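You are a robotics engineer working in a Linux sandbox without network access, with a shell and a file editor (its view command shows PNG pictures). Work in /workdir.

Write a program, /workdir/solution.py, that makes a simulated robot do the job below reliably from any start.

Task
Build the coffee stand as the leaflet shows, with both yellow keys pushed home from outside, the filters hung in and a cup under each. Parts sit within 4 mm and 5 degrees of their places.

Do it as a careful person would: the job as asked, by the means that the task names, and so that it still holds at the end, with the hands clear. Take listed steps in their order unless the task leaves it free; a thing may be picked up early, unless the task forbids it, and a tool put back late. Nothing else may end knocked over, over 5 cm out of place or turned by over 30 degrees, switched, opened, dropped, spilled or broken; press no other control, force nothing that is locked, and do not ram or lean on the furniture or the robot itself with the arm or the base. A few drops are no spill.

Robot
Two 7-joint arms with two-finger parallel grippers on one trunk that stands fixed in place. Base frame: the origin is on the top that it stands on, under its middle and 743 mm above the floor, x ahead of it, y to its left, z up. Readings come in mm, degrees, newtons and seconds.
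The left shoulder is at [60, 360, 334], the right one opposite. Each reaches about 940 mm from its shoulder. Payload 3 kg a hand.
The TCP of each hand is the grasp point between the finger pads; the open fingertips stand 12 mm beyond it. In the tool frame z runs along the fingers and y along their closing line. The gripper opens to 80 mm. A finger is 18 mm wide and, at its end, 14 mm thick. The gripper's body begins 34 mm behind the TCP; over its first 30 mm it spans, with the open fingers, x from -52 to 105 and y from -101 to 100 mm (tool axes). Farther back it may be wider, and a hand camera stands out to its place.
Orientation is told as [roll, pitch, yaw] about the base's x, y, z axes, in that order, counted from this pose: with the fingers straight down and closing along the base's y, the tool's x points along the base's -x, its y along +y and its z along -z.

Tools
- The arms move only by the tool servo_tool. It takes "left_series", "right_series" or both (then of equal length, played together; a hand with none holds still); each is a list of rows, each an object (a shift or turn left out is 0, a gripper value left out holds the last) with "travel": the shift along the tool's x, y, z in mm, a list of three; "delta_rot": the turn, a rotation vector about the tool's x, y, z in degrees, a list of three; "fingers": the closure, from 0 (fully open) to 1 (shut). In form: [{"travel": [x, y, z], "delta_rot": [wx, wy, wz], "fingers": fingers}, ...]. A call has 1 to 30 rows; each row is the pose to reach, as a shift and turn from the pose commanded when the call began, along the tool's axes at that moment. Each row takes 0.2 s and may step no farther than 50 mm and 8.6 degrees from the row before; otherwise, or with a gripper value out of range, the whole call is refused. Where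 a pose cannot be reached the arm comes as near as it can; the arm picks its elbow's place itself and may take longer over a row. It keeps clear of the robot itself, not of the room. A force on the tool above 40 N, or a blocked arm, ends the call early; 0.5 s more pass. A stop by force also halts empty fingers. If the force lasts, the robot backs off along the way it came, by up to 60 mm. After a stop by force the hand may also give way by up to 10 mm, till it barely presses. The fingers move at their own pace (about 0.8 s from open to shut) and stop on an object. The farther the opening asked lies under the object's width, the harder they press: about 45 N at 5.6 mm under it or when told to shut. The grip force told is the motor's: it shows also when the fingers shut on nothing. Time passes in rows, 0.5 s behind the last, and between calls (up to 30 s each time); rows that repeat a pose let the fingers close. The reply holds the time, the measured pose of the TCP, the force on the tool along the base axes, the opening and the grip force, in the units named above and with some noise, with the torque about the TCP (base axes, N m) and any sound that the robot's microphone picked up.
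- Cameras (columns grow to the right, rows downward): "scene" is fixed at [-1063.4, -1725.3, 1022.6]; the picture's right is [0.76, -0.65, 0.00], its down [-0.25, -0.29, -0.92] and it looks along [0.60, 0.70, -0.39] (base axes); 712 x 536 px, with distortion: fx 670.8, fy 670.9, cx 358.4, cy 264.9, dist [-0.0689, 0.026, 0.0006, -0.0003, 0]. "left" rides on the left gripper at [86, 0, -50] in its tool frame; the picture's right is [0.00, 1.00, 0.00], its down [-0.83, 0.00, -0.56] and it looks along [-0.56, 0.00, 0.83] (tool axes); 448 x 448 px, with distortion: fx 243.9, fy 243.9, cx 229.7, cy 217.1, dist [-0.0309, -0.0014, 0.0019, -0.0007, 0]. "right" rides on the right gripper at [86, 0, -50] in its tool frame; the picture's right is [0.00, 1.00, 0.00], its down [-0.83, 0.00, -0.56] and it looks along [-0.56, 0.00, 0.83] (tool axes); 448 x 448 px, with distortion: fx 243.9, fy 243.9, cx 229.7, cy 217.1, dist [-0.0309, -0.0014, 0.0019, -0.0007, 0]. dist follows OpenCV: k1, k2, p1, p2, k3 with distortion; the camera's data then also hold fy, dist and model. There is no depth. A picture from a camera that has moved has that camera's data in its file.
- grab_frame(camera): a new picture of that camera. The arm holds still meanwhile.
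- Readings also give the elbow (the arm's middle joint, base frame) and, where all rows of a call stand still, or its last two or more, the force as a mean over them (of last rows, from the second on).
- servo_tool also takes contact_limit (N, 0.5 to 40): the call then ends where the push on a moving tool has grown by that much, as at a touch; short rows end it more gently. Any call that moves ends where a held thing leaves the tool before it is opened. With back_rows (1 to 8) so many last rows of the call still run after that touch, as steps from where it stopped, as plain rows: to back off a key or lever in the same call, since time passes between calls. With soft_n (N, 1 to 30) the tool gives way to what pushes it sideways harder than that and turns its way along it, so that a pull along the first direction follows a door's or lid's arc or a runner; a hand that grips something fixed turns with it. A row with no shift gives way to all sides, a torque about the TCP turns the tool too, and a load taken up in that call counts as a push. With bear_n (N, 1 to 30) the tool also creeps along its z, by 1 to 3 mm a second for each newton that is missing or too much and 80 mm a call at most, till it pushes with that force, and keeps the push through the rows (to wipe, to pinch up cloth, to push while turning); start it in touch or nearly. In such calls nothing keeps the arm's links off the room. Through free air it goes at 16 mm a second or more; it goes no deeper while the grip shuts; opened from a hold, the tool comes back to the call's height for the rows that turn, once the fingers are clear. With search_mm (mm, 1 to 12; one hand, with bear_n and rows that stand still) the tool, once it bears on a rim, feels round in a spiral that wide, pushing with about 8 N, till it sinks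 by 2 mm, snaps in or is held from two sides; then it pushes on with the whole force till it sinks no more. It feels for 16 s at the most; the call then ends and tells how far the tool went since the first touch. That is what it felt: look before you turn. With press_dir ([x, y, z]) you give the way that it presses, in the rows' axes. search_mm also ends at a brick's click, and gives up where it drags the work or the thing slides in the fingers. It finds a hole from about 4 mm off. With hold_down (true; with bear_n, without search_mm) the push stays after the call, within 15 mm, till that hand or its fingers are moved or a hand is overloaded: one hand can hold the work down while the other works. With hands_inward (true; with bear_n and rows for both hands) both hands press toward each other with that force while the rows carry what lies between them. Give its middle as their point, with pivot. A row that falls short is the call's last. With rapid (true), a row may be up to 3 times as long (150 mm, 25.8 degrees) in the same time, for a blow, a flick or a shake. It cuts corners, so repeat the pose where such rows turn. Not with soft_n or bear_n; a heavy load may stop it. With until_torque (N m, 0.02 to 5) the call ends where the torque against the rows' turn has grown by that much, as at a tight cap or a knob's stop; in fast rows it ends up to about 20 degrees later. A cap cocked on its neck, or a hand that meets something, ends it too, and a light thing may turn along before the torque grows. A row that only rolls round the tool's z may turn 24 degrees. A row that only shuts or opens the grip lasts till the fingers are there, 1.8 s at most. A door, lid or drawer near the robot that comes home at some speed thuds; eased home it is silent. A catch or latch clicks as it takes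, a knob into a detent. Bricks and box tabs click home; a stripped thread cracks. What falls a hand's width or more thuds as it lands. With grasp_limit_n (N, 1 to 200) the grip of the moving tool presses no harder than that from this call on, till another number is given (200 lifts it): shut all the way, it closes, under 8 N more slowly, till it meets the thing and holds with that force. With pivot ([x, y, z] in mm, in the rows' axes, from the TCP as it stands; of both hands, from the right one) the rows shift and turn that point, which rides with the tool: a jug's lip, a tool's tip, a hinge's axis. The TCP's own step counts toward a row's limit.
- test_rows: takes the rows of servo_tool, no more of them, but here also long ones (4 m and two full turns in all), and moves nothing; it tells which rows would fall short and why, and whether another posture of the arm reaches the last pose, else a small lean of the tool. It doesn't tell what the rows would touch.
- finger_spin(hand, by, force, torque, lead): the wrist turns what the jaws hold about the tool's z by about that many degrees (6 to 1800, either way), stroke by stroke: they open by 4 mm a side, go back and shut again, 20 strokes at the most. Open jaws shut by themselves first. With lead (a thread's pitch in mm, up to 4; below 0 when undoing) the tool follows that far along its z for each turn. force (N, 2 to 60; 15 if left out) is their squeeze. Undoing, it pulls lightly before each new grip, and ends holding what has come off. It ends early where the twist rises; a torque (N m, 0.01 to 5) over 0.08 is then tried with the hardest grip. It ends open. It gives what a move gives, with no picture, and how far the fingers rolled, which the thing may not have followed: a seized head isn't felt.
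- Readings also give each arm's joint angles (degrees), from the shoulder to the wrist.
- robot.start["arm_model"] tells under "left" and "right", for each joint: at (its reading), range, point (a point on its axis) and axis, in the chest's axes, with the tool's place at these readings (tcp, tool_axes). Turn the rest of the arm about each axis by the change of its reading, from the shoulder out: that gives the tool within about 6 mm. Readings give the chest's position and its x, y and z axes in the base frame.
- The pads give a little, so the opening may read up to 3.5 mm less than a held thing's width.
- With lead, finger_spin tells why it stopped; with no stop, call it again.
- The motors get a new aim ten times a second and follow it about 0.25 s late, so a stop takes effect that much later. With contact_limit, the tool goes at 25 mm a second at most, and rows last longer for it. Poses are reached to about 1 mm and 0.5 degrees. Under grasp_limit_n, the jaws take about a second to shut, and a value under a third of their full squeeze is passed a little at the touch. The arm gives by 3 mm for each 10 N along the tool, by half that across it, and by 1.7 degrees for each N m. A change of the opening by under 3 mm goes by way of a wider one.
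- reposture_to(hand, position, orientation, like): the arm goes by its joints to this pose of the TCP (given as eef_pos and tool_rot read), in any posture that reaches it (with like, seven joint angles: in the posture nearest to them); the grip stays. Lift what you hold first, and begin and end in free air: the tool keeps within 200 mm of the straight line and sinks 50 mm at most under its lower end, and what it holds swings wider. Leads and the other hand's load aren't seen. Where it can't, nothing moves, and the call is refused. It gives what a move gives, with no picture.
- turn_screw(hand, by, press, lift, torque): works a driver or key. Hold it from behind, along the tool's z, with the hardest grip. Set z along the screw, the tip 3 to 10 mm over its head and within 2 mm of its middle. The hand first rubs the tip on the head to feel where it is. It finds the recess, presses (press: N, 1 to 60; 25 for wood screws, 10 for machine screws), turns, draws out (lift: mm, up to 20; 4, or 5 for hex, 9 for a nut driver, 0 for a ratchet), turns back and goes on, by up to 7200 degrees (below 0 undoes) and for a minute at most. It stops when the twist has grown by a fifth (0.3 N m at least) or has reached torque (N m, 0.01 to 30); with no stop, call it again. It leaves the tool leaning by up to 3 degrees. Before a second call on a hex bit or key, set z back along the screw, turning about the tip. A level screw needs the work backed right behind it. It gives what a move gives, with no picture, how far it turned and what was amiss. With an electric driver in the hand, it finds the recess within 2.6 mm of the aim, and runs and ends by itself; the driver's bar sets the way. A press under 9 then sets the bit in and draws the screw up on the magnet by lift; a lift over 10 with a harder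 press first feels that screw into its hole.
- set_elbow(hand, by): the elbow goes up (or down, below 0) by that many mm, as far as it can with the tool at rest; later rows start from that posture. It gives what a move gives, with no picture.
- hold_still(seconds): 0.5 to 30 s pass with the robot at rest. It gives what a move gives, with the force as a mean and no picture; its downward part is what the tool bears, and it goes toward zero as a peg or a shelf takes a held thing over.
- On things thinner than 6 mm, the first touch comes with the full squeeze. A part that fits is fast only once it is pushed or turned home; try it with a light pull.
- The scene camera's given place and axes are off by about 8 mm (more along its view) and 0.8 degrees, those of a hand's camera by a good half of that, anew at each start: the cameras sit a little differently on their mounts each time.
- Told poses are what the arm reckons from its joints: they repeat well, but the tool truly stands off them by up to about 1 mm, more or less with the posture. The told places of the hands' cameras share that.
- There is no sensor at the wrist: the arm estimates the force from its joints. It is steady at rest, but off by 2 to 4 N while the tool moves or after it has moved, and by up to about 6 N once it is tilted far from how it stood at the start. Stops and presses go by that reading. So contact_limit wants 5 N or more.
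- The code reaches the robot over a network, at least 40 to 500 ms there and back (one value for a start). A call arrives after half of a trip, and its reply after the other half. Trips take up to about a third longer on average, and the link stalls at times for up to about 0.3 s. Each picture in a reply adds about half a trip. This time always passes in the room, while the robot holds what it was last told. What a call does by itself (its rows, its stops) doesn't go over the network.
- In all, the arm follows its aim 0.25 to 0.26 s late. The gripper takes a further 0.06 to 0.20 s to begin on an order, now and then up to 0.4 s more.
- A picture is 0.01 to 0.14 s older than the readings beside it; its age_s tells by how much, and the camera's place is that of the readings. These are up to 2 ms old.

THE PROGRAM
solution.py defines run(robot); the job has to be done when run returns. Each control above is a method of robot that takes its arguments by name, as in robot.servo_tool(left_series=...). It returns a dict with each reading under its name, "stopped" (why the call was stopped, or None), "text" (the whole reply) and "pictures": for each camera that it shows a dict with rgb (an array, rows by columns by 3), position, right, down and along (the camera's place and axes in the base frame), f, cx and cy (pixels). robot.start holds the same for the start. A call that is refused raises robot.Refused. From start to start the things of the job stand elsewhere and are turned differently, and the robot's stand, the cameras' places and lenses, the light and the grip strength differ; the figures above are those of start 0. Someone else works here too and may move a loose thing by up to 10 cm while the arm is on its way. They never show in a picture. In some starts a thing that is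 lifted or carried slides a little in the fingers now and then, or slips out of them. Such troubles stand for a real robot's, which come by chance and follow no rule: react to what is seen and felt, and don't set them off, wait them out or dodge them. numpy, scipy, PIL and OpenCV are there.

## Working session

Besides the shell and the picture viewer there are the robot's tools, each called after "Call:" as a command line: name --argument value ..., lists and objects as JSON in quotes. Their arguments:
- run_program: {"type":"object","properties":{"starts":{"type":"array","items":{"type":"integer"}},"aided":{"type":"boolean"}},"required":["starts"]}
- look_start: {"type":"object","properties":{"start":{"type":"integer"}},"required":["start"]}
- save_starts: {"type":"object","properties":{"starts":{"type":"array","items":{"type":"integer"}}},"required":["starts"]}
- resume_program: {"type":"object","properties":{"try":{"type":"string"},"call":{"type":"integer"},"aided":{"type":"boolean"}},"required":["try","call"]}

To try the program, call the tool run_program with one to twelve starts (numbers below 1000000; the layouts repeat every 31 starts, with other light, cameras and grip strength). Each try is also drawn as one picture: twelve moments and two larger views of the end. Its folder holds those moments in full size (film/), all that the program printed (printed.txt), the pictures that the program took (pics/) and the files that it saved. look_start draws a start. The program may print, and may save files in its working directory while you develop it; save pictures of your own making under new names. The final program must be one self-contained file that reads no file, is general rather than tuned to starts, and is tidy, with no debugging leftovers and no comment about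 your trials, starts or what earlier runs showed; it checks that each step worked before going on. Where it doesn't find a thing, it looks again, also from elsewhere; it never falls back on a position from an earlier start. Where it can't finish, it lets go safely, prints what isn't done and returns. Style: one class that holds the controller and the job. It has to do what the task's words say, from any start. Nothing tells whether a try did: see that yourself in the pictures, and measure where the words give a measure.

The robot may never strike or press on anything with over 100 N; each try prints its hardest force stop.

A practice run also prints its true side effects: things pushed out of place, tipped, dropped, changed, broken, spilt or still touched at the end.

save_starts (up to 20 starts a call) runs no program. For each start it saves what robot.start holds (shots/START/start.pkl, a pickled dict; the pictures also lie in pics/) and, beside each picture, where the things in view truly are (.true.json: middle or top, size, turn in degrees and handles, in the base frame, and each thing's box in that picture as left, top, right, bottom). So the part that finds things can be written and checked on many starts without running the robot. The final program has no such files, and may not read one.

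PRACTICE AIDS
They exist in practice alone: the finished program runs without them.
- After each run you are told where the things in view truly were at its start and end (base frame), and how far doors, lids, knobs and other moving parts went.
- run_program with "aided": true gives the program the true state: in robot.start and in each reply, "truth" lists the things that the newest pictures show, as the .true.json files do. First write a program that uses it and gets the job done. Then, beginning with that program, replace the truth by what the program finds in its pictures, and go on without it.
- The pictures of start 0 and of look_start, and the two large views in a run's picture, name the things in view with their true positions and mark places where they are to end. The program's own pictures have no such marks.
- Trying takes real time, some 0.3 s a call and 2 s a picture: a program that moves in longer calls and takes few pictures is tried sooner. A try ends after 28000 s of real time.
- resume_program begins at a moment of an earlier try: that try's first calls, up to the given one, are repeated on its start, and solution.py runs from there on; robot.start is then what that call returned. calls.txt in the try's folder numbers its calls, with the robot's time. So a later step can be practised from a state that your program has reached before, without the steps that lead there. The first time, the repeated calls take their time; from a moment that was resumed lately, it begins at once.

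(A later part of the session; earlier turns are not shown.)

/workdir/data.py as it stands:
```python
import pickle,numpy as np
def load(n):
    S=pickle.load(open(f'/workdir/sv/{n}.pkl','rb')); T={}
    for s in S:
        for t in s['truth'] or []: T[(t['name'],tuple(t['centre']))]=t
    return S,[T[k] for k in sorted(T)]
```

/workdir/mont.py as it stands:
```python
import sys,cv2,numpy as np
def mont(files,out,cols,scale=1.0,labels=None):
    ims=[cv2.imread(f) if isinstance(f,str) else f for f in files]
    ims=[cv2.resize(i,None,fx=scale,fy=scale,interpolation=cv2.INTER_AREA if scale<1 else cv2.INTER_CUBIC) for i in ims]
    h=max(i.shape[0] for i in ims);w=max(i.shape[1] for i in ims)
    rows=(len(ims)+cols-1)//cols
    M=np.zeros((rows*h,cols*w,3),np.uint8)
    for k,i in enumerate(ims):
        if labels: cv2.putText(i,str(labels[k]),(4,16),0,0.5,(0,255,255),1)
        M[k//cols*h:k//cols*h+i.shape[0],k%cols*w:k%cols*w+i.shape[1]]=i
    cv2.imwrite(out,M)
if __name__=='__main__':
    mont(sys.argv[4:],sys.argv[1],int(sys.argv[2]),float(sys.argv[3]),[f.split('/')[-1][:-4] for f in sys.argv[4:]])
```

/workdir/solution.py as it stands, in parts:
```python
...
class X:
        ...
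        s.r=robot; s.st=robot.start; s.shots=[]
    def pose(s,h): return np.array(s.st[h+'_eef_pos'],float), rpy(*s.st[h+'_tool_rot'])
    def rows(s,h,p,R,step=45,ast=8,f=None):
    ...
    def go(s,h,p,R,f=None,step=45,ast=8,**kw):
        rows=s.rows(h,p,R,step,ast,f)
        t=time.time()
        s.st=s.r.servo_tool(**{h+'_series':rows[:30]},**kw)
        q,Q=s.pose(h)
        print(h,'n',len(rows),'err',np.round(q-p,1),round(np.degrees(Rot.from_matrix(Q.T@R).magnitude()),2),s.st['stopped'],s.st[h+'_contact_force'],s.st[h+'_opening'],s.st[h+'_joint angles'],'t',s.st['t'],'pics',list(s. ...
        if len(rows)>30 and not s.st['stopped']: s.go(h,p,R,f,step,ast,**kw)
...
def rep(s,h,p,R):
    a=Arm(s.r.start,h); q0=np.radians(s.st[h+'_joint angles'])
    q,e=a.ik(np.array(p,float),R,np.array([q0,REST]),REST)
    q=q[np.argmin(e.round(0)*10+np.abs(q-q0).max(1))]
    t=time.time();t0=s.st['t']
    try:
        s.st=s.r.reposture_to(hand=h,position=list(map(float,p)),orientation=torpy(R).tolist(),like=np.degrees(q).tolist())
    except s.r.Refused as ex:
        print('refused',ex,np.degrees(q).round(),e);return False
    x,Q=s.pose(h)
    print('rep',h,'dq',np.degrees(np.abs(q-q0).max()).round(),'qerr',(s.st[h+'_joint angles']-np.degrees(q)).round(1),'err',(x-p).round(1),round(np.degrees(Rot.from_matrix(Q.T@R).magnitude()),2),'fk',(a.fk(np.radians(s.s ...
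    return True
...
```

View /workdir/v/m.png

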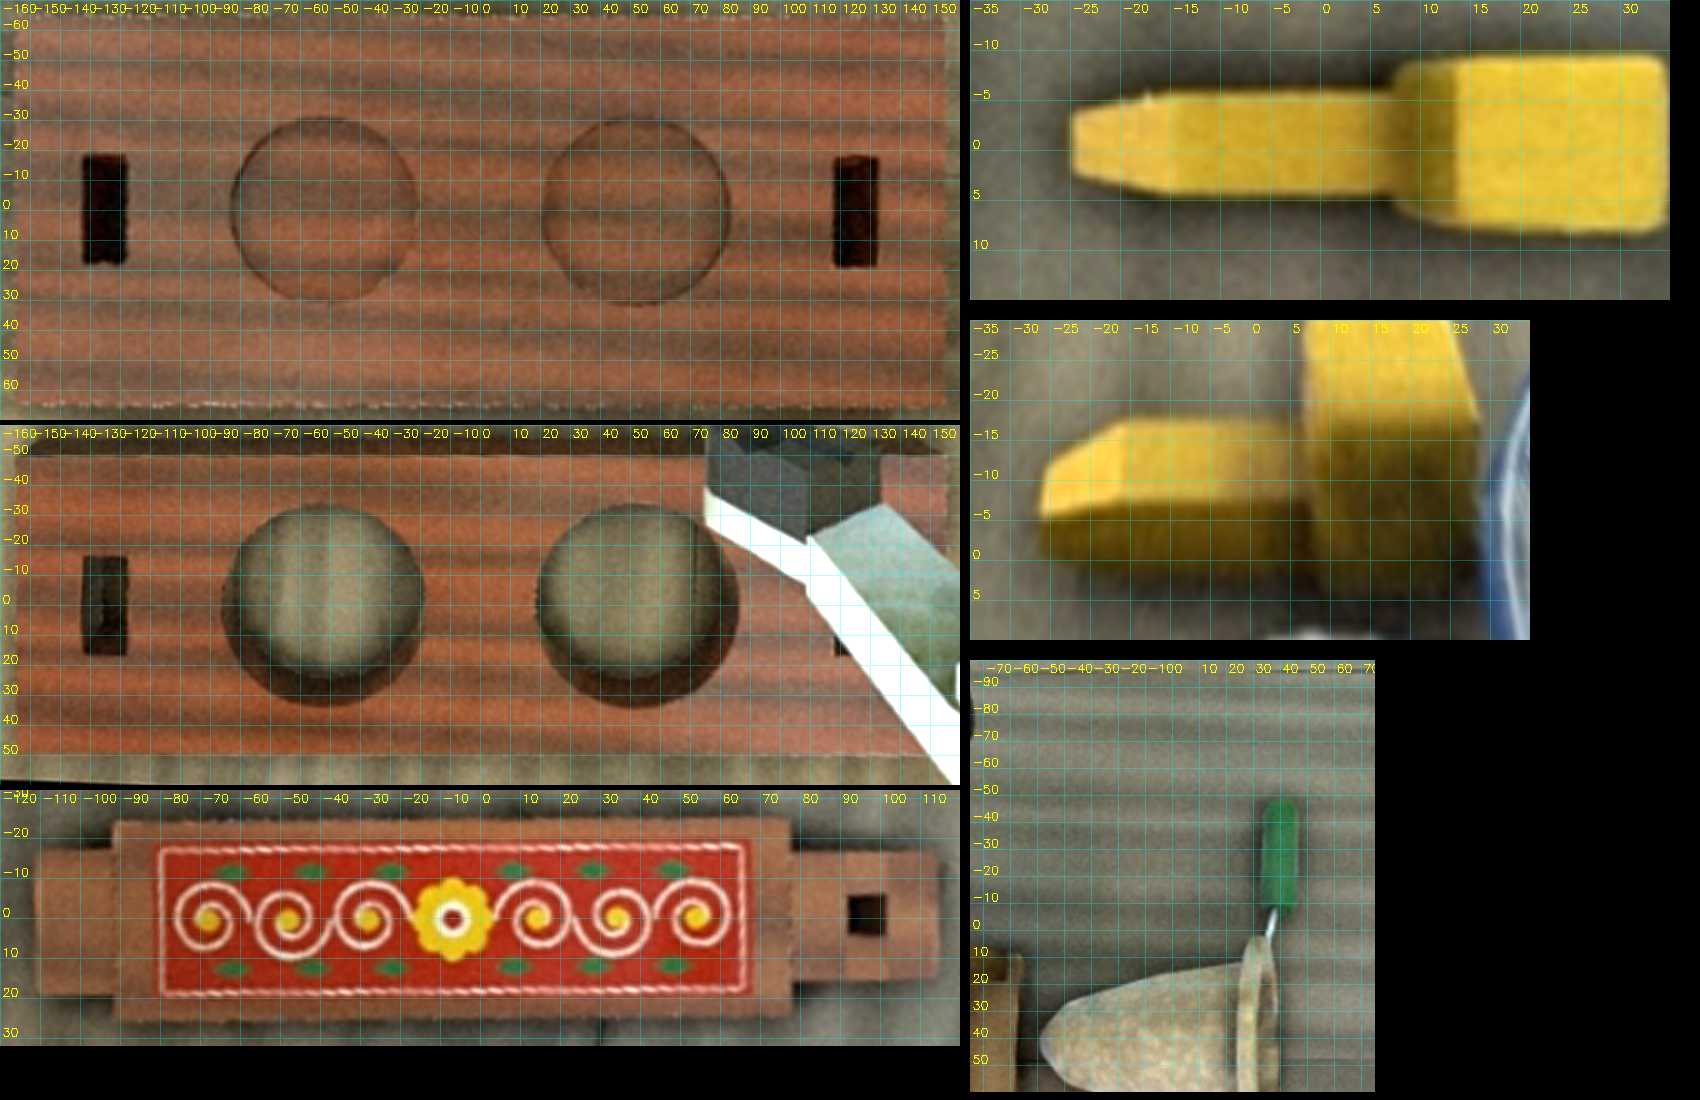

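```bash
cd /workdir
mkdir -p src && cat > src/00_head.py <<'E'
"""Builds the two-cup coffee stand: uprights, cups, filter board, keys, filters.

The parts are found with the hand cameras by fitting their shapes to the pictures. Grasps and
paths are planned against those shapes, joints are closed by feel, and every step is checked.
Lengths are in mm, forces in N; poses are 4 x 4 matrices in the robot's base frame.
"""
import itertools
from types import SimpleNamespace as Record

import cv2
import numpy as np
from scipy.spatial.transform import Rotation


# ---------------------------------------------------------------------------------- poses

def pose(position=(0, 0, 0), rotation=np.eye(3)):
    matrix = np.eye(4)
    matrix[:3, :3], matrix[:3, 3] = rotation, position
    return matrix


def shift(x=0.0, y=0.0, z=0.0):
    return pose((x, y, z))


def turn(axes, *degrees):
    angles = degrees if len(degrees) > 1 else degrees[0]
    return pose(rotation=Rotation.from_euler(axes, angles, degrees=True).as_matrix())


def twist(step):
    """The pose of a shift step[:3] and a rotation vector step[3:] in radians."""
    return pose(step[:3], Rotation.from_rotvec(step[3:]).as_matrix())


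def inverse(matrix):
    return pose(-matrix[:3, 3] @ matrix[:3, :3], matrix[:3, :3].T)


def carry(matrix, points):
    return np.asarray(points, float) @ matrix[:3, :3].T + matrix[:3, 3]


def moved(matrix, vector):
    return pose(matrix[:3, 3] + vector, matrix[:3, :3])


def gap(first, second):
    """The distance and the angle in degrees between two poses."""
    angle = Rotation.from_matrix(first[:3, :3].T @ second[:3, :3]).magnitude()
    return np.linalg.norm(first[:3, 3] - second[:3, 3]), np.degrees(angle)


def blend(first, second, share):
    spin = Rotation.from_matrix(first[:3, :3].T @ second[:3, :3]).as_rotvec()
    return pose(first[:3, 3] + share * (second[:3, 3] - first[:3, 3]),
                first[:3, :3] @ Rotation.from_rotvec(share * spin).as_matrix())


def heading(matrix, axis=0):
    return np.degrees(np.arctan2(matrix[1, axis], matrix[0, axis]))


def unit(vectors):
    return vectors / np.maximum(np.linalg.norm(vectors, axis=-1, keepdims=True), 1e-9)


E
cat > src/10_shapes.py <<'E'
# --------------------------------------------------------------------------------- shapes

def box(low, high, frame=np.eye(4)):
    low, high = np.minimum(low, high), np.maximum(low, high)
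    return Record(frame=frame @ pose((low + high) / 2), half=(high - low) / 2, profile=None)


def shell(profile, half, frame=np.eye(4)):
    """All within `half` of a line of (radius, height) points that is spun about z."""
    return Record(frame=frame, half=half, profile=np.array(profile, float))


def solid_distance(solid, points):
    local = (points - solid.frame[:3, 3]) @ solid.frame[:3, :3]
    if solid.profile is None:
        over = np.abs(local) - solid.half
        return np.linalg.norm(np.maximum(over, 0), axis=1) + np.minimum(over.max(1), 0)
    spans = np.diff(solid.profile, axis=0)
    offsets = np.c_[np.hypot(local[:, 0], local[:, 1]), local[:, 2]][:, None] - solid.profile[:-1]
    along = np.clip((offsets * spans).sum(2) / (spans ** 2).sum(1), 0, 1)
    return np.linalg.norm(offsets - along[..., None] * spans, axis=2).min(1) - solid.half


def shape_distance(body, points):
    """The signed distance from points, given in a shape's frame, to that shape."""
    distance = np.min([solid_distance(solid, points) for solid in body.solids], axis=0)
    for hole in body.holes:
        distance = np.maximum(distance, -solid_distance(hole, points))
    return distance


def corners(solid):
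    signs = np.array(list(itertools.product((-1, 1), repeat=3)))
    if solid.profile is None:
        return carry(solid.frame, signs * solid.half)
    radius, heights = solid.profile[:, 0].max(), solid.profile[:, 1]
    half = np.array([radius, radius, np.ptp(heights) / 2]) + solid.half
    return carry(solid.frame, signs * half + [0, 0, (heights.min() + heights.max()) / 2])


def ring(x, radius, z):
    angles = np.linspace(0, 2 * np.pi, 49)
    return np.c_[x + radius * np.cos(angles), radius * np.sin(angles), np.full(49, z)]


def frame_line(x, half_x, half_y, z):
    return [(x + a * half_x, b * half_y, z) for a, b in ((1, 1), (-1, 1), (-1, -1), (1, -1), (1, 1))]


def resample(line, step):
    """Evenly spaced points on a line through corners, and its direction at each."""
    line = np.array(line, float)
    reach = np.r_[0, np.cumsum(np.linalg.norm(np.diff(line, axis=0), axis=1))]
    places = np.arange(step / 2, reach[-1], step)
    piece = np.searchsorted(reach, places) - 1
    directions = unit(np.diff(line, axis=0))[piece]
    return line[piece] + directions * (places - reach[piece])[:, None], directions


def shape(solids, holes=(), lines=(), rounds=()):
    """A body with the sharp edges (lines) and spun outlines (rounds) that pictures show of it."""
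    hull = np.vstack([corners(solid) for solid in solids])
    samples = [resample(line, 0.5) for line in lines] or [(np.zeros((0, 3)), np.zeros((0, 3)))]
    return Record(solids=solids, holes=holes, low=hull.min(0), high=hull.max(0),
                  points=np.vstack([s[0] for s in samples]),
                  directions=np.vstack([s[1] for s in samples]),
                  rounds=[(frame, *resample(profile, 0.5)) for frame, profile in rounds])


def outline(body, eye):
    """Points and directions of a shape's edges as seen from an eye in the shape's frame."""
    points, directions = [body.points], [body.directions]
    for frame, profile, slope in body.rounds:
        x, y, z = carry(inverse(frame), eye)
        cosine = (profile[:, 0] - slope[:, 0] / slope[:, 1] * (profile[:, 1] - z)) / np.hypot(x, y)
        seen = np.abs(cosine) < 0.9
        for side in (-1, 1):
            angle = np.arctan2(y, x) + side * np.arccos(cosine[seen])
            spun = np.c_[np.cos(angle), np.sin(angle), np.ones(len(angle))]
            points.append(carry(frame, spun * profile[seen][:, [0, 0, 1]]))
            directions.append(spun * slope[seen][:, [0, 0, 1]] @ frame[:3, :3].T)
    return np.vstack(points), np.vstack(directions)


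SIDES = (-1, 1)
MORTISE_X, SEAT_X = 125.0, 52.0         # from the stand's middle to an upright and to a cup
BASE_TOP, SEAT_Z, TENON = 30.0, 27.0, 20.0
SHOULDER_Z, BOARD_TOP = 200.0, 214.0    # the filter board's underside and top in the stand
ALONG_X = turn('y', 90)                 # spins a profile about x instead of z
SHEET = turn('y', -58)                  # the leaflet's face: x up the sheet, z out of it
BAG = [(31.5, 0), (30.3, -12), (27.5, -32), (23, -53), (17.5, -69), (11, -79), (4, -84.3)]
GRIP_X, GRIP_Z, GRIP_RADIUS = (60.0, 105.0), 8.5, 6.5   # the green grip of a filter


def base_shape():
    mortises = [box((s * MORTISE_X - 7.5, -18.5, 9), (s * MORTISE_X + 7.5, 18.5, 40)) for s in SIDES]
    seats = [shell([(0, SEAT_Z + 5), (26, SEAT_Z + 5)], 5, shift(s * SEAT_X)) for s in SIDES]
    lines = [frame_line(0, 155, 65, BASE_TOP)]
    lines += [frame_line(s * MORTISE_X, 7.5, 18.5, BASE_TOP) for s in SIDES]
    return shape([box((-155, -65, 0), (155, 65, BASE_TOP))], mortises + seats, lines)


def board_shape():
    holes = [box((s * MORTISE_X - 7.5, -16.5, -9), (s * MORTISE_X + 7.5, 16.5, 23)) for s in SIDES]
    holes += [shell([(0, -9), (0, 23)], 34, shift(s * SEAT_X)) for s in SIDES]
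    lines = [frame_line(0, 155, 50, 14)] + [ring(s * SEAT_X, 34, 14) for s in SIDES]
    lines += [frame_line(s * MORTISE_X, 7.5, 16.5, 14) for s in SIDES]
    return shape([box((-155, -50, 0), (155, 50, 14))], holes, lines)


def upright_shape():
    """Lying flat, x runs from its foot to its head, and z through its thickness."""
    solids = [box((0, -18, -7), (20, 18, 7)), box((20, -25, -7), (190, 25, 7)),
              box((190, -16, -7), (228, 16, 7))]
    half = [(3, 18), (20, 18), (20, 25), (190, 25), (190, 16), (222, 16)]
    lines = [[(x, s * y, z) for x, y in half] for s in SIDES for z in (-7, 7)]
    lines += [frame_line(209, 5, 5.5, z) for z in (-7, 7)]
    lines += [[(x, -14, s * z), (x, 14, s * z)] for x, z in ((0, 6), (228, 5.5)) for s in SIDES]
    return shape(solids, [box((204, -5.5, -9), (214, 5.5, 9))], lines)


def key_shape():
    """The origin lies under the head's front; x runs along the shank to the tip."""
    solids = [box((-20, -8, 0), (0, 8, 22)), box((0, -5, 0), (24, 5, 9)), box((24, -4, 0), (34, 4, 7))]
    lines = [frame_line(-10, 10, 8, 22), [(34, -3, 6), (34, 3, 6)]]
    lines += [[(1, s * 5, 9), (24, s * 5, 9), (34, s * 3, 6)] for s in SIDES]
    lines += [[(x, s * 8, 3), (x, s * 8, 20)] for x in (-20, 0) for s in SIDES]
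    return shape(solids, (), lines)


def cup_shape():
    """The handle points along x."""
    wall = shell([(0, 1.5), (23, 1.5), (25.5, 5), (26.5, 56.5)], 1.5)
    handle = [(29, 0, 48), (42, 0, 48), (48, 0, 43), (48, 0, 26), (42, 0, 19), (29, 0, 16)]
    return shape([wall, box((27, -4, 14), (51, 4, 51))], (),
                 [ring(0, 28, 57), ring(0, 25, 57)] + [np.add(handle, (0, s * 3.5, 0)) for s in SIDES],
                 [(np.eye(4), [(27, 8), (28, 52)])])


def filter_shape():
    """The origin is the middle of the rim's underside; the handle points along x."""
    axis = shift(z=GRIP_Z) @ ALONG_X
    near, far = GRIP_X
    solids = [shell([(r - 1.5, z + 0.5) for r, z in BAG] + [(0, -83.5)], 1.5),
              shell([(33, 3), (38, 3)], 3),
              shell([(0, 41), (0, near)], 2, shift(z=6) @ ALONG_X),
              shell([(0, near + 5), (0, far - 5)], GRIP_RADIUS, axis)]
    lines = [ring(0, 41, 6), ring(0, 41, 0), ring(0, 30, 6)]
    grip = [(4, near), (GRIP_RADIUS, near + 3), (GRIP_RADIUS, far - 3), (3, far)]
    return shape(solids, (), lines, [(np.eye(4), BAG), (axis, grip)])


def rack_shape():
    solids = [box((-110, -50, 90), (110, 50, 100)), box((-110, -50, 0), (110, 50, 10))]
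    solids += [box((s * 110, -50, 0), (s * 98, 50, 100)) for s in SIDES]
    holes = [shell([(0, 80), (0, 110)], 34, shift(s * SEAT_X)) for s in SIDES]
    lines = [frame_line(0, 110, 50, 100)] + [ring(s * SEAT_X, 34, 100) for s in SIDES]
    return shape(solids, holes, lines)


def leaflet_shape():
    """The origin is the middle of the sheet's lower edge; x points away from the reader."""
    solids = [box((0, -212, -8), (313, 212, 0), SHEET), box((25, -212, 0), (200, 212, 35)),
              box((95, -212, 0), (200, 212, 145))]
    return shape(solids, (), [carry(SHEET, frame_line(156, 156, 210, 0))])


def trunk_shape():
    """What stands fixed on the table: the camera mast and the feet of both arms."""
    solids = [shell([(0, 0), (0, 55)], 52, shift(-25)), box((-140, -35, 55), (32, 35, 105)),
              shell([(0, 90), (0, 900)], 26, shift(-5) @ turn('y', -9))]
    for side in SIDES:
        solids += [box((-102, side * 266, 0), (70, side * 454, 80)),
                   shell([(0, 0), (0, 85)], 72, shift(56, side * 360)),
                   shell([(0, 100), (0, 330)], 60, shift(60, side * 360))]
    return shape(solids)


def hand_solids(opening):
    """The gripper with its camera, in the tool frame."""
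    solids = [box((-20, -103, -100), (20, 103, -34)), box((-53, -17, -83), (-20, 17, -44)),
              box((-13, -14, -26), (13, 14, 2), shift(86, 0, -50) @ turn('y', -34)),
              box((0, -5, -5), (65, 5, 5), shift(25, 0, -98) @ turn('y', -24))]
    for side in SIDES:
        face = side * opening / 2
        solids += [box((-9, face, -5), (9, face + side * 14, 12)),
                   box((-9.5, face + side * 9, -14), (9.5, face + side * 20, -5)),
                   box((-10.5, face + side * 14, -34), (10.5, face + side * 27, -14))]
    return solids


def pad_edges(opening):
    """The edges of both dark finger pads, with the direction that leads off the pad."""
    edges = []
    for side in SIDES:
        inner, outer = side * (opening / 2 + 3), side * (opening / 2 + 8.5)
        edges += [([(9, inner, 12), (9, outer, 12)], (0, 0, 1)),
                  ([(9, outer, 11), (9, outer, -4)], (0, side, 0)),
                  ([(8, outer, -5), (-8, outer, -5)], (0, side, 0)),
                  ([(-9, outer, -5), (-9, inner, -5)], (-1, 0, 0))]
    samples = [(*resample(line, 1.5), away) for line, away in edges]
    return (np.vstack([s[0] for s in samples]), np.vstack([s[1] for s in samples]),
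            np.vstack([np.tile(s[2], (len(s[0]), 1)) for s in samples]))


SHAPES = dict(base=base_shape(), board=board_shape(), upright=upright_shape(), key=key_shape(),
              cup=cup_shape(), filter=filter_shape(), rack=rack_shape(), leaflet=leaflet_shape(),
              trunk=trunk_shape())


def distance_to(things, points, reach):
    """The signed distance from each point to the nearest thing, or `reach` where that is less."""
    reach = np.broadcast_to(reach, len(points)).astype(float)
    nearest = reach.copy()
    if not len(points):
        return nearest
    low, high = points.min(0) - reach.max(), points.max(0) + reach.max()
    for thing in things:
        body = SHAPES[thing.kind]
        middle = carry(thing.pose, (body.low + body.high) / 2)
        extent = np.abs(thing.pose[:3, :3]) @ (body.high - body.low) / 2
        if (middle + extent < low).any() or (middle - extent > high).any():
            continue
        local = (points - middle) @ thing.pose[:3, :3]
        near = np.flatnonzero((np.abs(local) - (body.high - body.low) / 2).max(1) < reach)
        if len(near):
            found = shape_distance(body, local[near] + (body.low + body.high) / 2)
            nearest[near] = np.minimum(nearest[near], found)
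    return nearest


E
cat > src/20_class.py <<'E'
HANDS = ('left', 'right')
DOWN = turn('y', 180)                               # the tool at roll, pitch and yaw zero
MOUNT = pose((86, 0, -50), Rotation.from_matrix(
    [[0, -0.8268, -0.5625], [1, 0, 0], [0, -0.5625, 0.8268]]).as_matrix())   # a hand's camera
FLAT = np.array([1, 1, 0, 0, 0, 1], bool)           # how a thing on a level top is free to move
FREE = np.ones(6, bool)


class CoffeeStand:
    """The controller for both arms, and the job."""

    def __init__(self, robot):
        self.robot = robot
        self.state = robot.start
        self.things = [Record(kind='trunk', pose=np.eye(4))]
        self.mount = {hand: MOUNT for hand in HANDS}

E
cat > src/30_fit.py <<'E'
    # ------------------------------------------------------------------------- pictures

    def tool(self, hand):
        return pose(self.state[hand + '_eef_pos']) @ turn('xyz', *self.state[hand + '_tool_rot']) @ DOWN

    def make_view(self, hand, picture):
        rgb = np.ascontiguousarray(picture['rgb'])
        shade = cv2.cvtColor(rgb.astype(np.float32), cv2.COLOR_RGB2YCrCb) * np.float32([1, 2.5, 2.5])
        shade *= 100 / max(float(np.median(shade[:280, :, 0])), 30)
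        view = Record(hand=hand, tool=self.tool(hand), opening=self.state[hand + '_opening'], rgb=rgb,
                      shade=cv2.GaussianBlur(shade, (0, 0), 0.6), wobble=np.zeros(6), free=None,
                      focal=np.array([picture['f'], picture.get('fy', picture['f'])]),
                      centre=np.array([picture['cx'], picture['cy']]),
                      lens=np.array(picture.get('dist', np.zeros(5)), float))
        if TOLD: view.tool = pose(picture['position'], Rotation.from_matrix(np.stack([picture['right'], picture['down'], picture['along']], 1)).as_matrix()) @ inverse(MOUNT)  #DEV
        return view

    def camera(self, view):
        return view.tool @ self.mount[view.hand] @ twist(view.wobble)

    @staticmethod
    def pixels(view, local):
        """Where points, given in the camera's frame, show in the picture."""
        x, y = np.clip(local[:, :2] / np.maximum(local[:, 2:], 1), -2, 2).T
        k1, k2, p1, p2, k3 = view.lens
        square = x * x + y * y
        scale = 1 + square * (k1 + square * (k2 + square * k3))
        bent = np.c_[x * scale + 2 * p1 * x * y + p2 * (square + 2 * x * x),
                     y * scale + 2 * p2 * x * y + p1 * (square + 2 * y * y)]
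        return np.where(local[:, 2:] > 1, bent * view.focal + view.centre, -1e4)

    def project(self, view, points):
        return self.pixels(view, carry(inverse(self.camera(view)), points))

    def rays(self, view, pixels):
        matrix = np.r_[np.c_[np.diag(view.focal), view.centre], [[0, 0, 1]]]
        flat = cv2.undistortPoints(np.array(pixels, float).reshape(-1, 1, 2), matrix, view.lens)[:, 0]
        return unit(np.c_[flat, np.ones(len(flat))]) @ self.camera(view)[:3, :3].T

    @staticmethod
    def sample(image, pixels):
        """The picture's values at pixels of any array shape."""
        flat = pixels.reshape(-1, 2).astype(np.float32)
        grid = np.resize(flat, (len(flat) // 1024 + 1, 1024, 2))
        values = cv2.remap(image, grid, None, cv2.INTER_LINEAR)
        return values.reshape(-1, *image.shape[2:])[:len(flat)].reshape(*pixels.shape[:-1], *image.shape[2:])

    def in_picture(self, view, pixels):
        """Which pixels lie within the picture and clear of the gripper."""
        if view.free is None:
            view.free = np.zeros(view.rgb.shape[:2], np.uint8)
            view.free[4:-4, 4:-4] = 1
            body, _, _, _, *fingers = hand_solids(view.opening)
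            pieces = [corners(box((-20, y, -50), (20, y + 30, -33))) for y in range(-105, 105, 30)]
            pieces += [np.r_[corners(a), corners(b)] for a, b in zip(fingers, fingers[1:])
                       if a.frame[1, 3] * b.frame[1, 3] > 0]
            for piece in pieces:
                spots = self.pixels(view, carry(inverse(self.mount[view.hand]), piece))
                hull = cv2.convexHull(spots.round().astype(np.int32))
                cv2.fillConvexPoly(view.free, hull, 0)
                cv2.polylines(view.free, [hull], True, 0, 9)
        column, row = np.clip(pixels.round().astype(int), 0, np.array(view.free.shape[::-1]) - 1).T
        return view.free[row, column] > 0

    def in_sight(self, view, points, things):
        """Which points are neither out of the picture nor behind one of the things."""
        seen = self.in_picture(view, self.project(view, points))
        rays = self.camera(view)[:3, 3] - points[seen]
        steps = np.r_[1.5, 3, 5, 7, np.arange(10, 60, 4), np.arange(60, 330, 7)]
        within = steps < np.linalg.norm(rays, axis=1)[:, None] - 10
        probes = points[seen][:, None] + unit(rays)[:, None] * steps[:, None]
        hit = np.zeros(within.shape, bool)
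        limit = np.broadcast_to(np.where(steps < 10, -0.4, np.where(steps < 60, 0.0, 1.5)), within.shape)
        hit[within] = distance_to(things, probes[within], 2.0) < limit[within]
        seen[seen] = ~hit.any(1)
        return seen

    # -------------------------------------------------------------- fitting shapes to edges

    def visible_edges(self, thing, view, others):
        """A thing's edge points and directions, in its own frame, a few pixels apart in a view."""
        eye = carry(inverse(thing.pose), self.camera(view)[:3, 3])
        points, directions = outline(SHAPES[thing.kind], eye)
        spacing = 0.5 * view.focal[0] / np.linalg.norm(points - eye, axis=1)
        apart = 5 if thing.kind in ('base', 'board', 'rack', 'leaflet') else 3
        keep = np.diff(np.cumsum(spacing) // apart, prepend=0) > 0
        points, directions = points[keep], directions[keep]
        lengthwise = np.abs((unit(points - eye) * directions).sum(1)) > 0.93
        seen = self.in_sight(view, carry(thing.pose, points), [thing] + others) & ~lengthwise
        return points[seen], directions[seen]

    def match_edges(self, view, local, directions, reach):
        """How far across each modelled edge the picture's edge lies, with weight and gradient."""
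        spots = self.pixels(view, local)
        along = unit(self.pixels(view, local + 0.5 * directions) - spots)
        across = along[:, ::-1] * [1, -1]
        steps = np.arange(-reach - 1, reach + 1.01, 0.5)
        grid = (spots[:, None, None] + steps[:, None, None] * across[:, None, None]
                + np.array([-1.2, 0, 1.2])[:, None] * along[:, None, None])
        profile = self.sample(view.shade, grid).mean(2)
        slope = np.linalg.norm(profile[:, 2:] - profile[:, :-2], axis=2)
        before, middle, after, steps = slope[:, :-2], slope[:, 1:-1], slope[:, 2:], steps[2:-2]
        peaks = (middle >= after) & (middle > before)
        best = np.arange(len(local)), np.argmax(peaks * middle * np.exp(-0.5 * (steps / reach) ** 2), 1)
        bend = np.maximum(2 * middle[best] - before[best] - after[best], 1e-6)
        error = np.where(peaks[best], steps[best[1]] + 0.25 * (after[best] - before[best]) / bend, 0)
        strength = peaks[best] * np.clip((middle[best] - 2) / 8, 0, 1)
        gradient = np.c_[across, -(across * local[:, :2]).sum(1) / local[:, 2]] * view.focal[0] / local[:, 2:]
        return error, strength, gradient

    def fit(self, things, views, freedom=FLAT, reaches=(6, 4, 3, 2, 2), calibrate=False):
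        """Moves the things till their edges lie on those in the views, and rates the result.

        `freedom` tells which shifts and turns are free. With `calibrate`, the mounts of the
        cameras are fitted too, with the finger pads as marks that are fixed to the tool.
        """
        count = len(things)
        total = 6 * (count + 2 + len(views))
        stiffness = np.r_[np.tile(np.where(freedom, [0.02] * 3 + [5.0] * 3, 1e12), count),
                          np.tile([0.01] * 3 + [1e4] * 3 if calibrate else [1e12] * 6, 2),
                          np.tile([3.0] * 3 + [4e5] * 3 if len(views) > 1 else [1e12] * 6, len(views))]
        for view in views:
            view.wobble = np.zeros(6)
        for stage, reach in enumerate(reaches):
            if stage in (0, 2):
                edges = {(i, k): self.visible_edges(thing, view, [t for t in self.things if t is not thing])
                         for i, view in enumerate(views) for k, thing in enumerate(things)}
            normal, pull = np.diag(stiffness), np.zeros(total)
            pull[6 * count + 12:] = -stiffness[6 * count + 12:] * np.ravel([v.wobble for v in views])
            tally = np.zeros((count, 2))
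            for i, view in enumerate(views):
                camera = self.camera(view)
                mount_at = 6 * (count + HANDS.index(view.hand)) + np.arange(6)
                targets = [(k, inverse(camera) @ thing.pose, *edges[i, k]) for k, thing in enumerate(things)]
                if calibrate:
                    targets.append((None, inverse(self.mount[view.hand]), *pad_edges(view.opening)[:2]))
                for k, seen_at, points, directions in targets:
                    if not len(points):
                        continue
                    local = carry(seen_at, points)
                    error, strength, gradient = self.match_edges(view, local, directions @ seen_at[:3, :3].T, reach)
                    weight = strength / (1 + (error / (0.15 + reach / 4)) ** 2)
                    rows, at = -np.c_[gradient, np.cross(local, gradient)], mount_at
                    if k is not None:
                        push = gradient @ camera[:3, :3].T
                        lever = (points - SHAPES[things[k].kind].points.mean(0)) @ things[k].pose[:3, :3].T
                        rows = np.c_[rows, rows, push, np.cross(lever, push)]
                        at = np.r_[at, 6 * (count + 2 + i) + np.arange(6), 6 * k + np.arange(6)]
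                        tally[k] += (strength * (np.abs(error) < 1)).sum(), len(error)
                    normal[np.ix_(at, at)] += rows.T @ (rows * weight[:, None])
                    pull[at] += rows.T @ (weight * error)
            steps = np.linalg.solve(normal, pull).reshape(-1, 6)
            for thing, step, (matched, seen) in zip(things, steps, tally):
                middle = pose(carry(thing.pose, SHAPES[thing.kind].points.mean(0)))
                thing.pose = middle @ twist(step * freedom) @ inverse(middle) @ thing.pose
                thing.match, thing.seen = matched / max(seen, 1), seen
            for hand, step in zip(HANDS, steps[count:]):
                self.mount[hand] = self.mount[hand] @ twist(step * calibrate)
            for view, step in zip(views, steps[count + 2:]):
                view.wobble = view.wobble + step
        self.last_wobble = [v.wobble for v in views]  #DEV
        for view in views:
            view.wobble = np.zeros(6)

    def find_pads(self, hand, views):
        """Sets a camera's place on its hand from where the finger pads show."""
        dark = np.log(np.median([cv2.GaussianBlur(v.rgb.max(2), (0, 0), 1) for v in views], axis=0) + 5)
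        points, _, away = pad_edges(views[0].opening)
        outside, inside = (carry(inverse(MOUNT), points + s * away) for s in (1.2, -1.2))
        offset = np.zeros(3)
        for spread, step in (((16, 16, 26), 2.0), ((2, 2, 4), 0.5)):
            grid = np.array(list(itertools.product(*[np.arange(-s, s + 0.1, step) for s in spread]))) + offset
            off, on = (self.sample(dark.astype(np.float32), self.pixels(
                views[0], (side - grid[:, None]).reshape(-1, 3))).reshape(len(grid), -1)
                for side in (outside, inside))
            offset = grid[np.argmax(np.clip(off - on, -0.5, 0.5).mean(1))]
        self.mount[hand] = MOUNT @ pose(offset)

E
cat > build.py <<'E'
import glob,sys,re
def source(dev=True,skip=()):
    t=''.join(open(f).read() for f in sorted(glob.glob('/workdir/src/*.py')) if not any(s in f for s in skip))
    if not dev: t=''.join(l for l in t.splitlines(True) if not l.rstrip().endswith('#DEV'))
    return t
if __name__=='__main__':
    mode=sys.argv[1] if len(sys.argv)>1 else 'dev'
    t=source(mode!='final')
    if mode!='final':
        t+='\n\n'+open('/workdir/devhook.py').read()
        if mode!='dev': t+='\n\n'+open(mode).read()
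    compile(t,'solution.py','exec'); open('/workdir/solution.py','w').write(t)
E
cat > dev.py <<'E'
import build,pickle,time,sys
open('/workdir/_sol.py','w').write(build.source()+'\nTOLD=False\n')
import _sol
from _sol import *
from data import load
from mont import mont
np.set_printoptions(precision=2,suppress=True,linewidth=200)
KIND={'cloth filter':'filter','coffee stand base':'base','enamel cup':'cup','filter board':'board','filter drying rack':'rack','leaflet':'leaflet','painted upright':'upright','tenon key':'key'}
def mk(n,extra=()):
    S,T=load(n); job=CoffeeStand(Record(start=S[0]['start'])); V=[]
    for s in list(S)+list(extra):
        job.state=s['st']; V.append(job.make_view(s['cam'],s['pic']))
    return job,V,T
def true_thing(t):
    k=KIND[t['name']]; P=pose([*t['centre'][:2],0])@turn('z',t['yaw'])
    if k=='rack': P=P@turn('z',90)
    if k=='key': P=P@turn('z',180)@shift(-7)
    if k=='cup': P=P@shift(-11.5)
    if k=='upright': P=P@shift(-114,0,7)
    if k=='leaflet': P=P@turn('z',90)@shift(-78)
    return Record(kind=k,pose=P)
def overlay(job,view,things,scale=2,crop=None,gain=None,flip=True):
    im=view.rgb[...,::-1].astype(float); im=np.clip(im*(gain or 110/np.median(im)),0,255).astype(np.uint8)
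    x0=y0=0
    if crop is not None:
        c=job.project(view,np.array([crop[0]],float))[0]; r=crop[1]; x0,y0=int(c[0]-r),int(c[1]-r)
        im=cv2.warpAffine(im,np.float32([[1,0,-x0],[0,1,-y0]]),(2*r,2*r))
    im=cv2.resize(im,None,fx=scale,fy=scale,interpolation=cv2.INTER_CUBIC)
    for t in things:
        if t.kind=='trunk': continue
        p,d=job.visible_edges(t,view,[o for o in job.things if o is not t])
        if len(p):
            for u in (job.project(view,carry(t.pose,p))-[x0,y0]+.5)*scale-.5:
                cv2.circle(im,(int(u[0]*16),int(u[1]*16)),14,(255,0,255) if t.kind!='upright' else (255,255,0),-1,cv2.LINE_AA,4)
    return np.ascontiguousarray(im[::-1,::-1]) if flip else im
def calib(job,V,T):
    for h in HANDS: job.find_pads(h,[v for v in V if v.hand==h][:6])
    th=[true_thing(t) for t in T]; job.things+=[t for t in th if t.kind not in('filter','upright')]
    bb=[t for t in th if t.kind in('base','board')]
    job.fit(bb,V,reaches=(6,5,4,3,2,2,2),calibrate=True); return th,bb
def dm(job,h):
    D=inverse(MOUNT)@job.mount[h]; return np.r_[D[:3,3],np.degrees(Rotation.from_matrix(D[:3,:3]).as_rotvec())]
E
cat > t1.py <<'E'
from dev import *
for told in (False,True):
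    _sol.TOLD=told; W={'left':[],'right':[]};E=[];M=[]
    for n in range(0,31,2):
        job,V,T=mk(n); t0=time.time(); th,bb=calib(job,V,T)
        for v,w in zip(V,job.last_wobble):
            if np.abs(w).max()>0: W[v.hand].append(np.r_[job.camera(v)[:3,:3]@w[:3],np.degrees(w[3:])])
        tr=[true_thing(t) for t in T if KIND[t['name']] in('base','board')]
        E+=[(a.pose-b.pose)[:2,3] for a,b in zip(bb,tr)];M+=[dm(job,h) for h in HANDS]
        if not told and n<12: print(n,dm(job,'left'),dm(job,'right'),[round(b.match,2) for b in bb],round(time.time()-t0,1))
    print(told,'E',np.mean(E,0),np.std(E,0),'M',np.mean(M,0),np.std(M,0))
    for h in HANDS: print(h,np.mean(W[h],0),np.std(W[h],0))
E
python3 t1.py
```

```text
Traceback (most recent call last):
  File "/workdir/t1.py", line 3, in <module>
    _sol.TOLD=told; W={'left':[],'right':[]};E=[];M=[]
    ^^^^
NameError: name '_sol' is not defined
```

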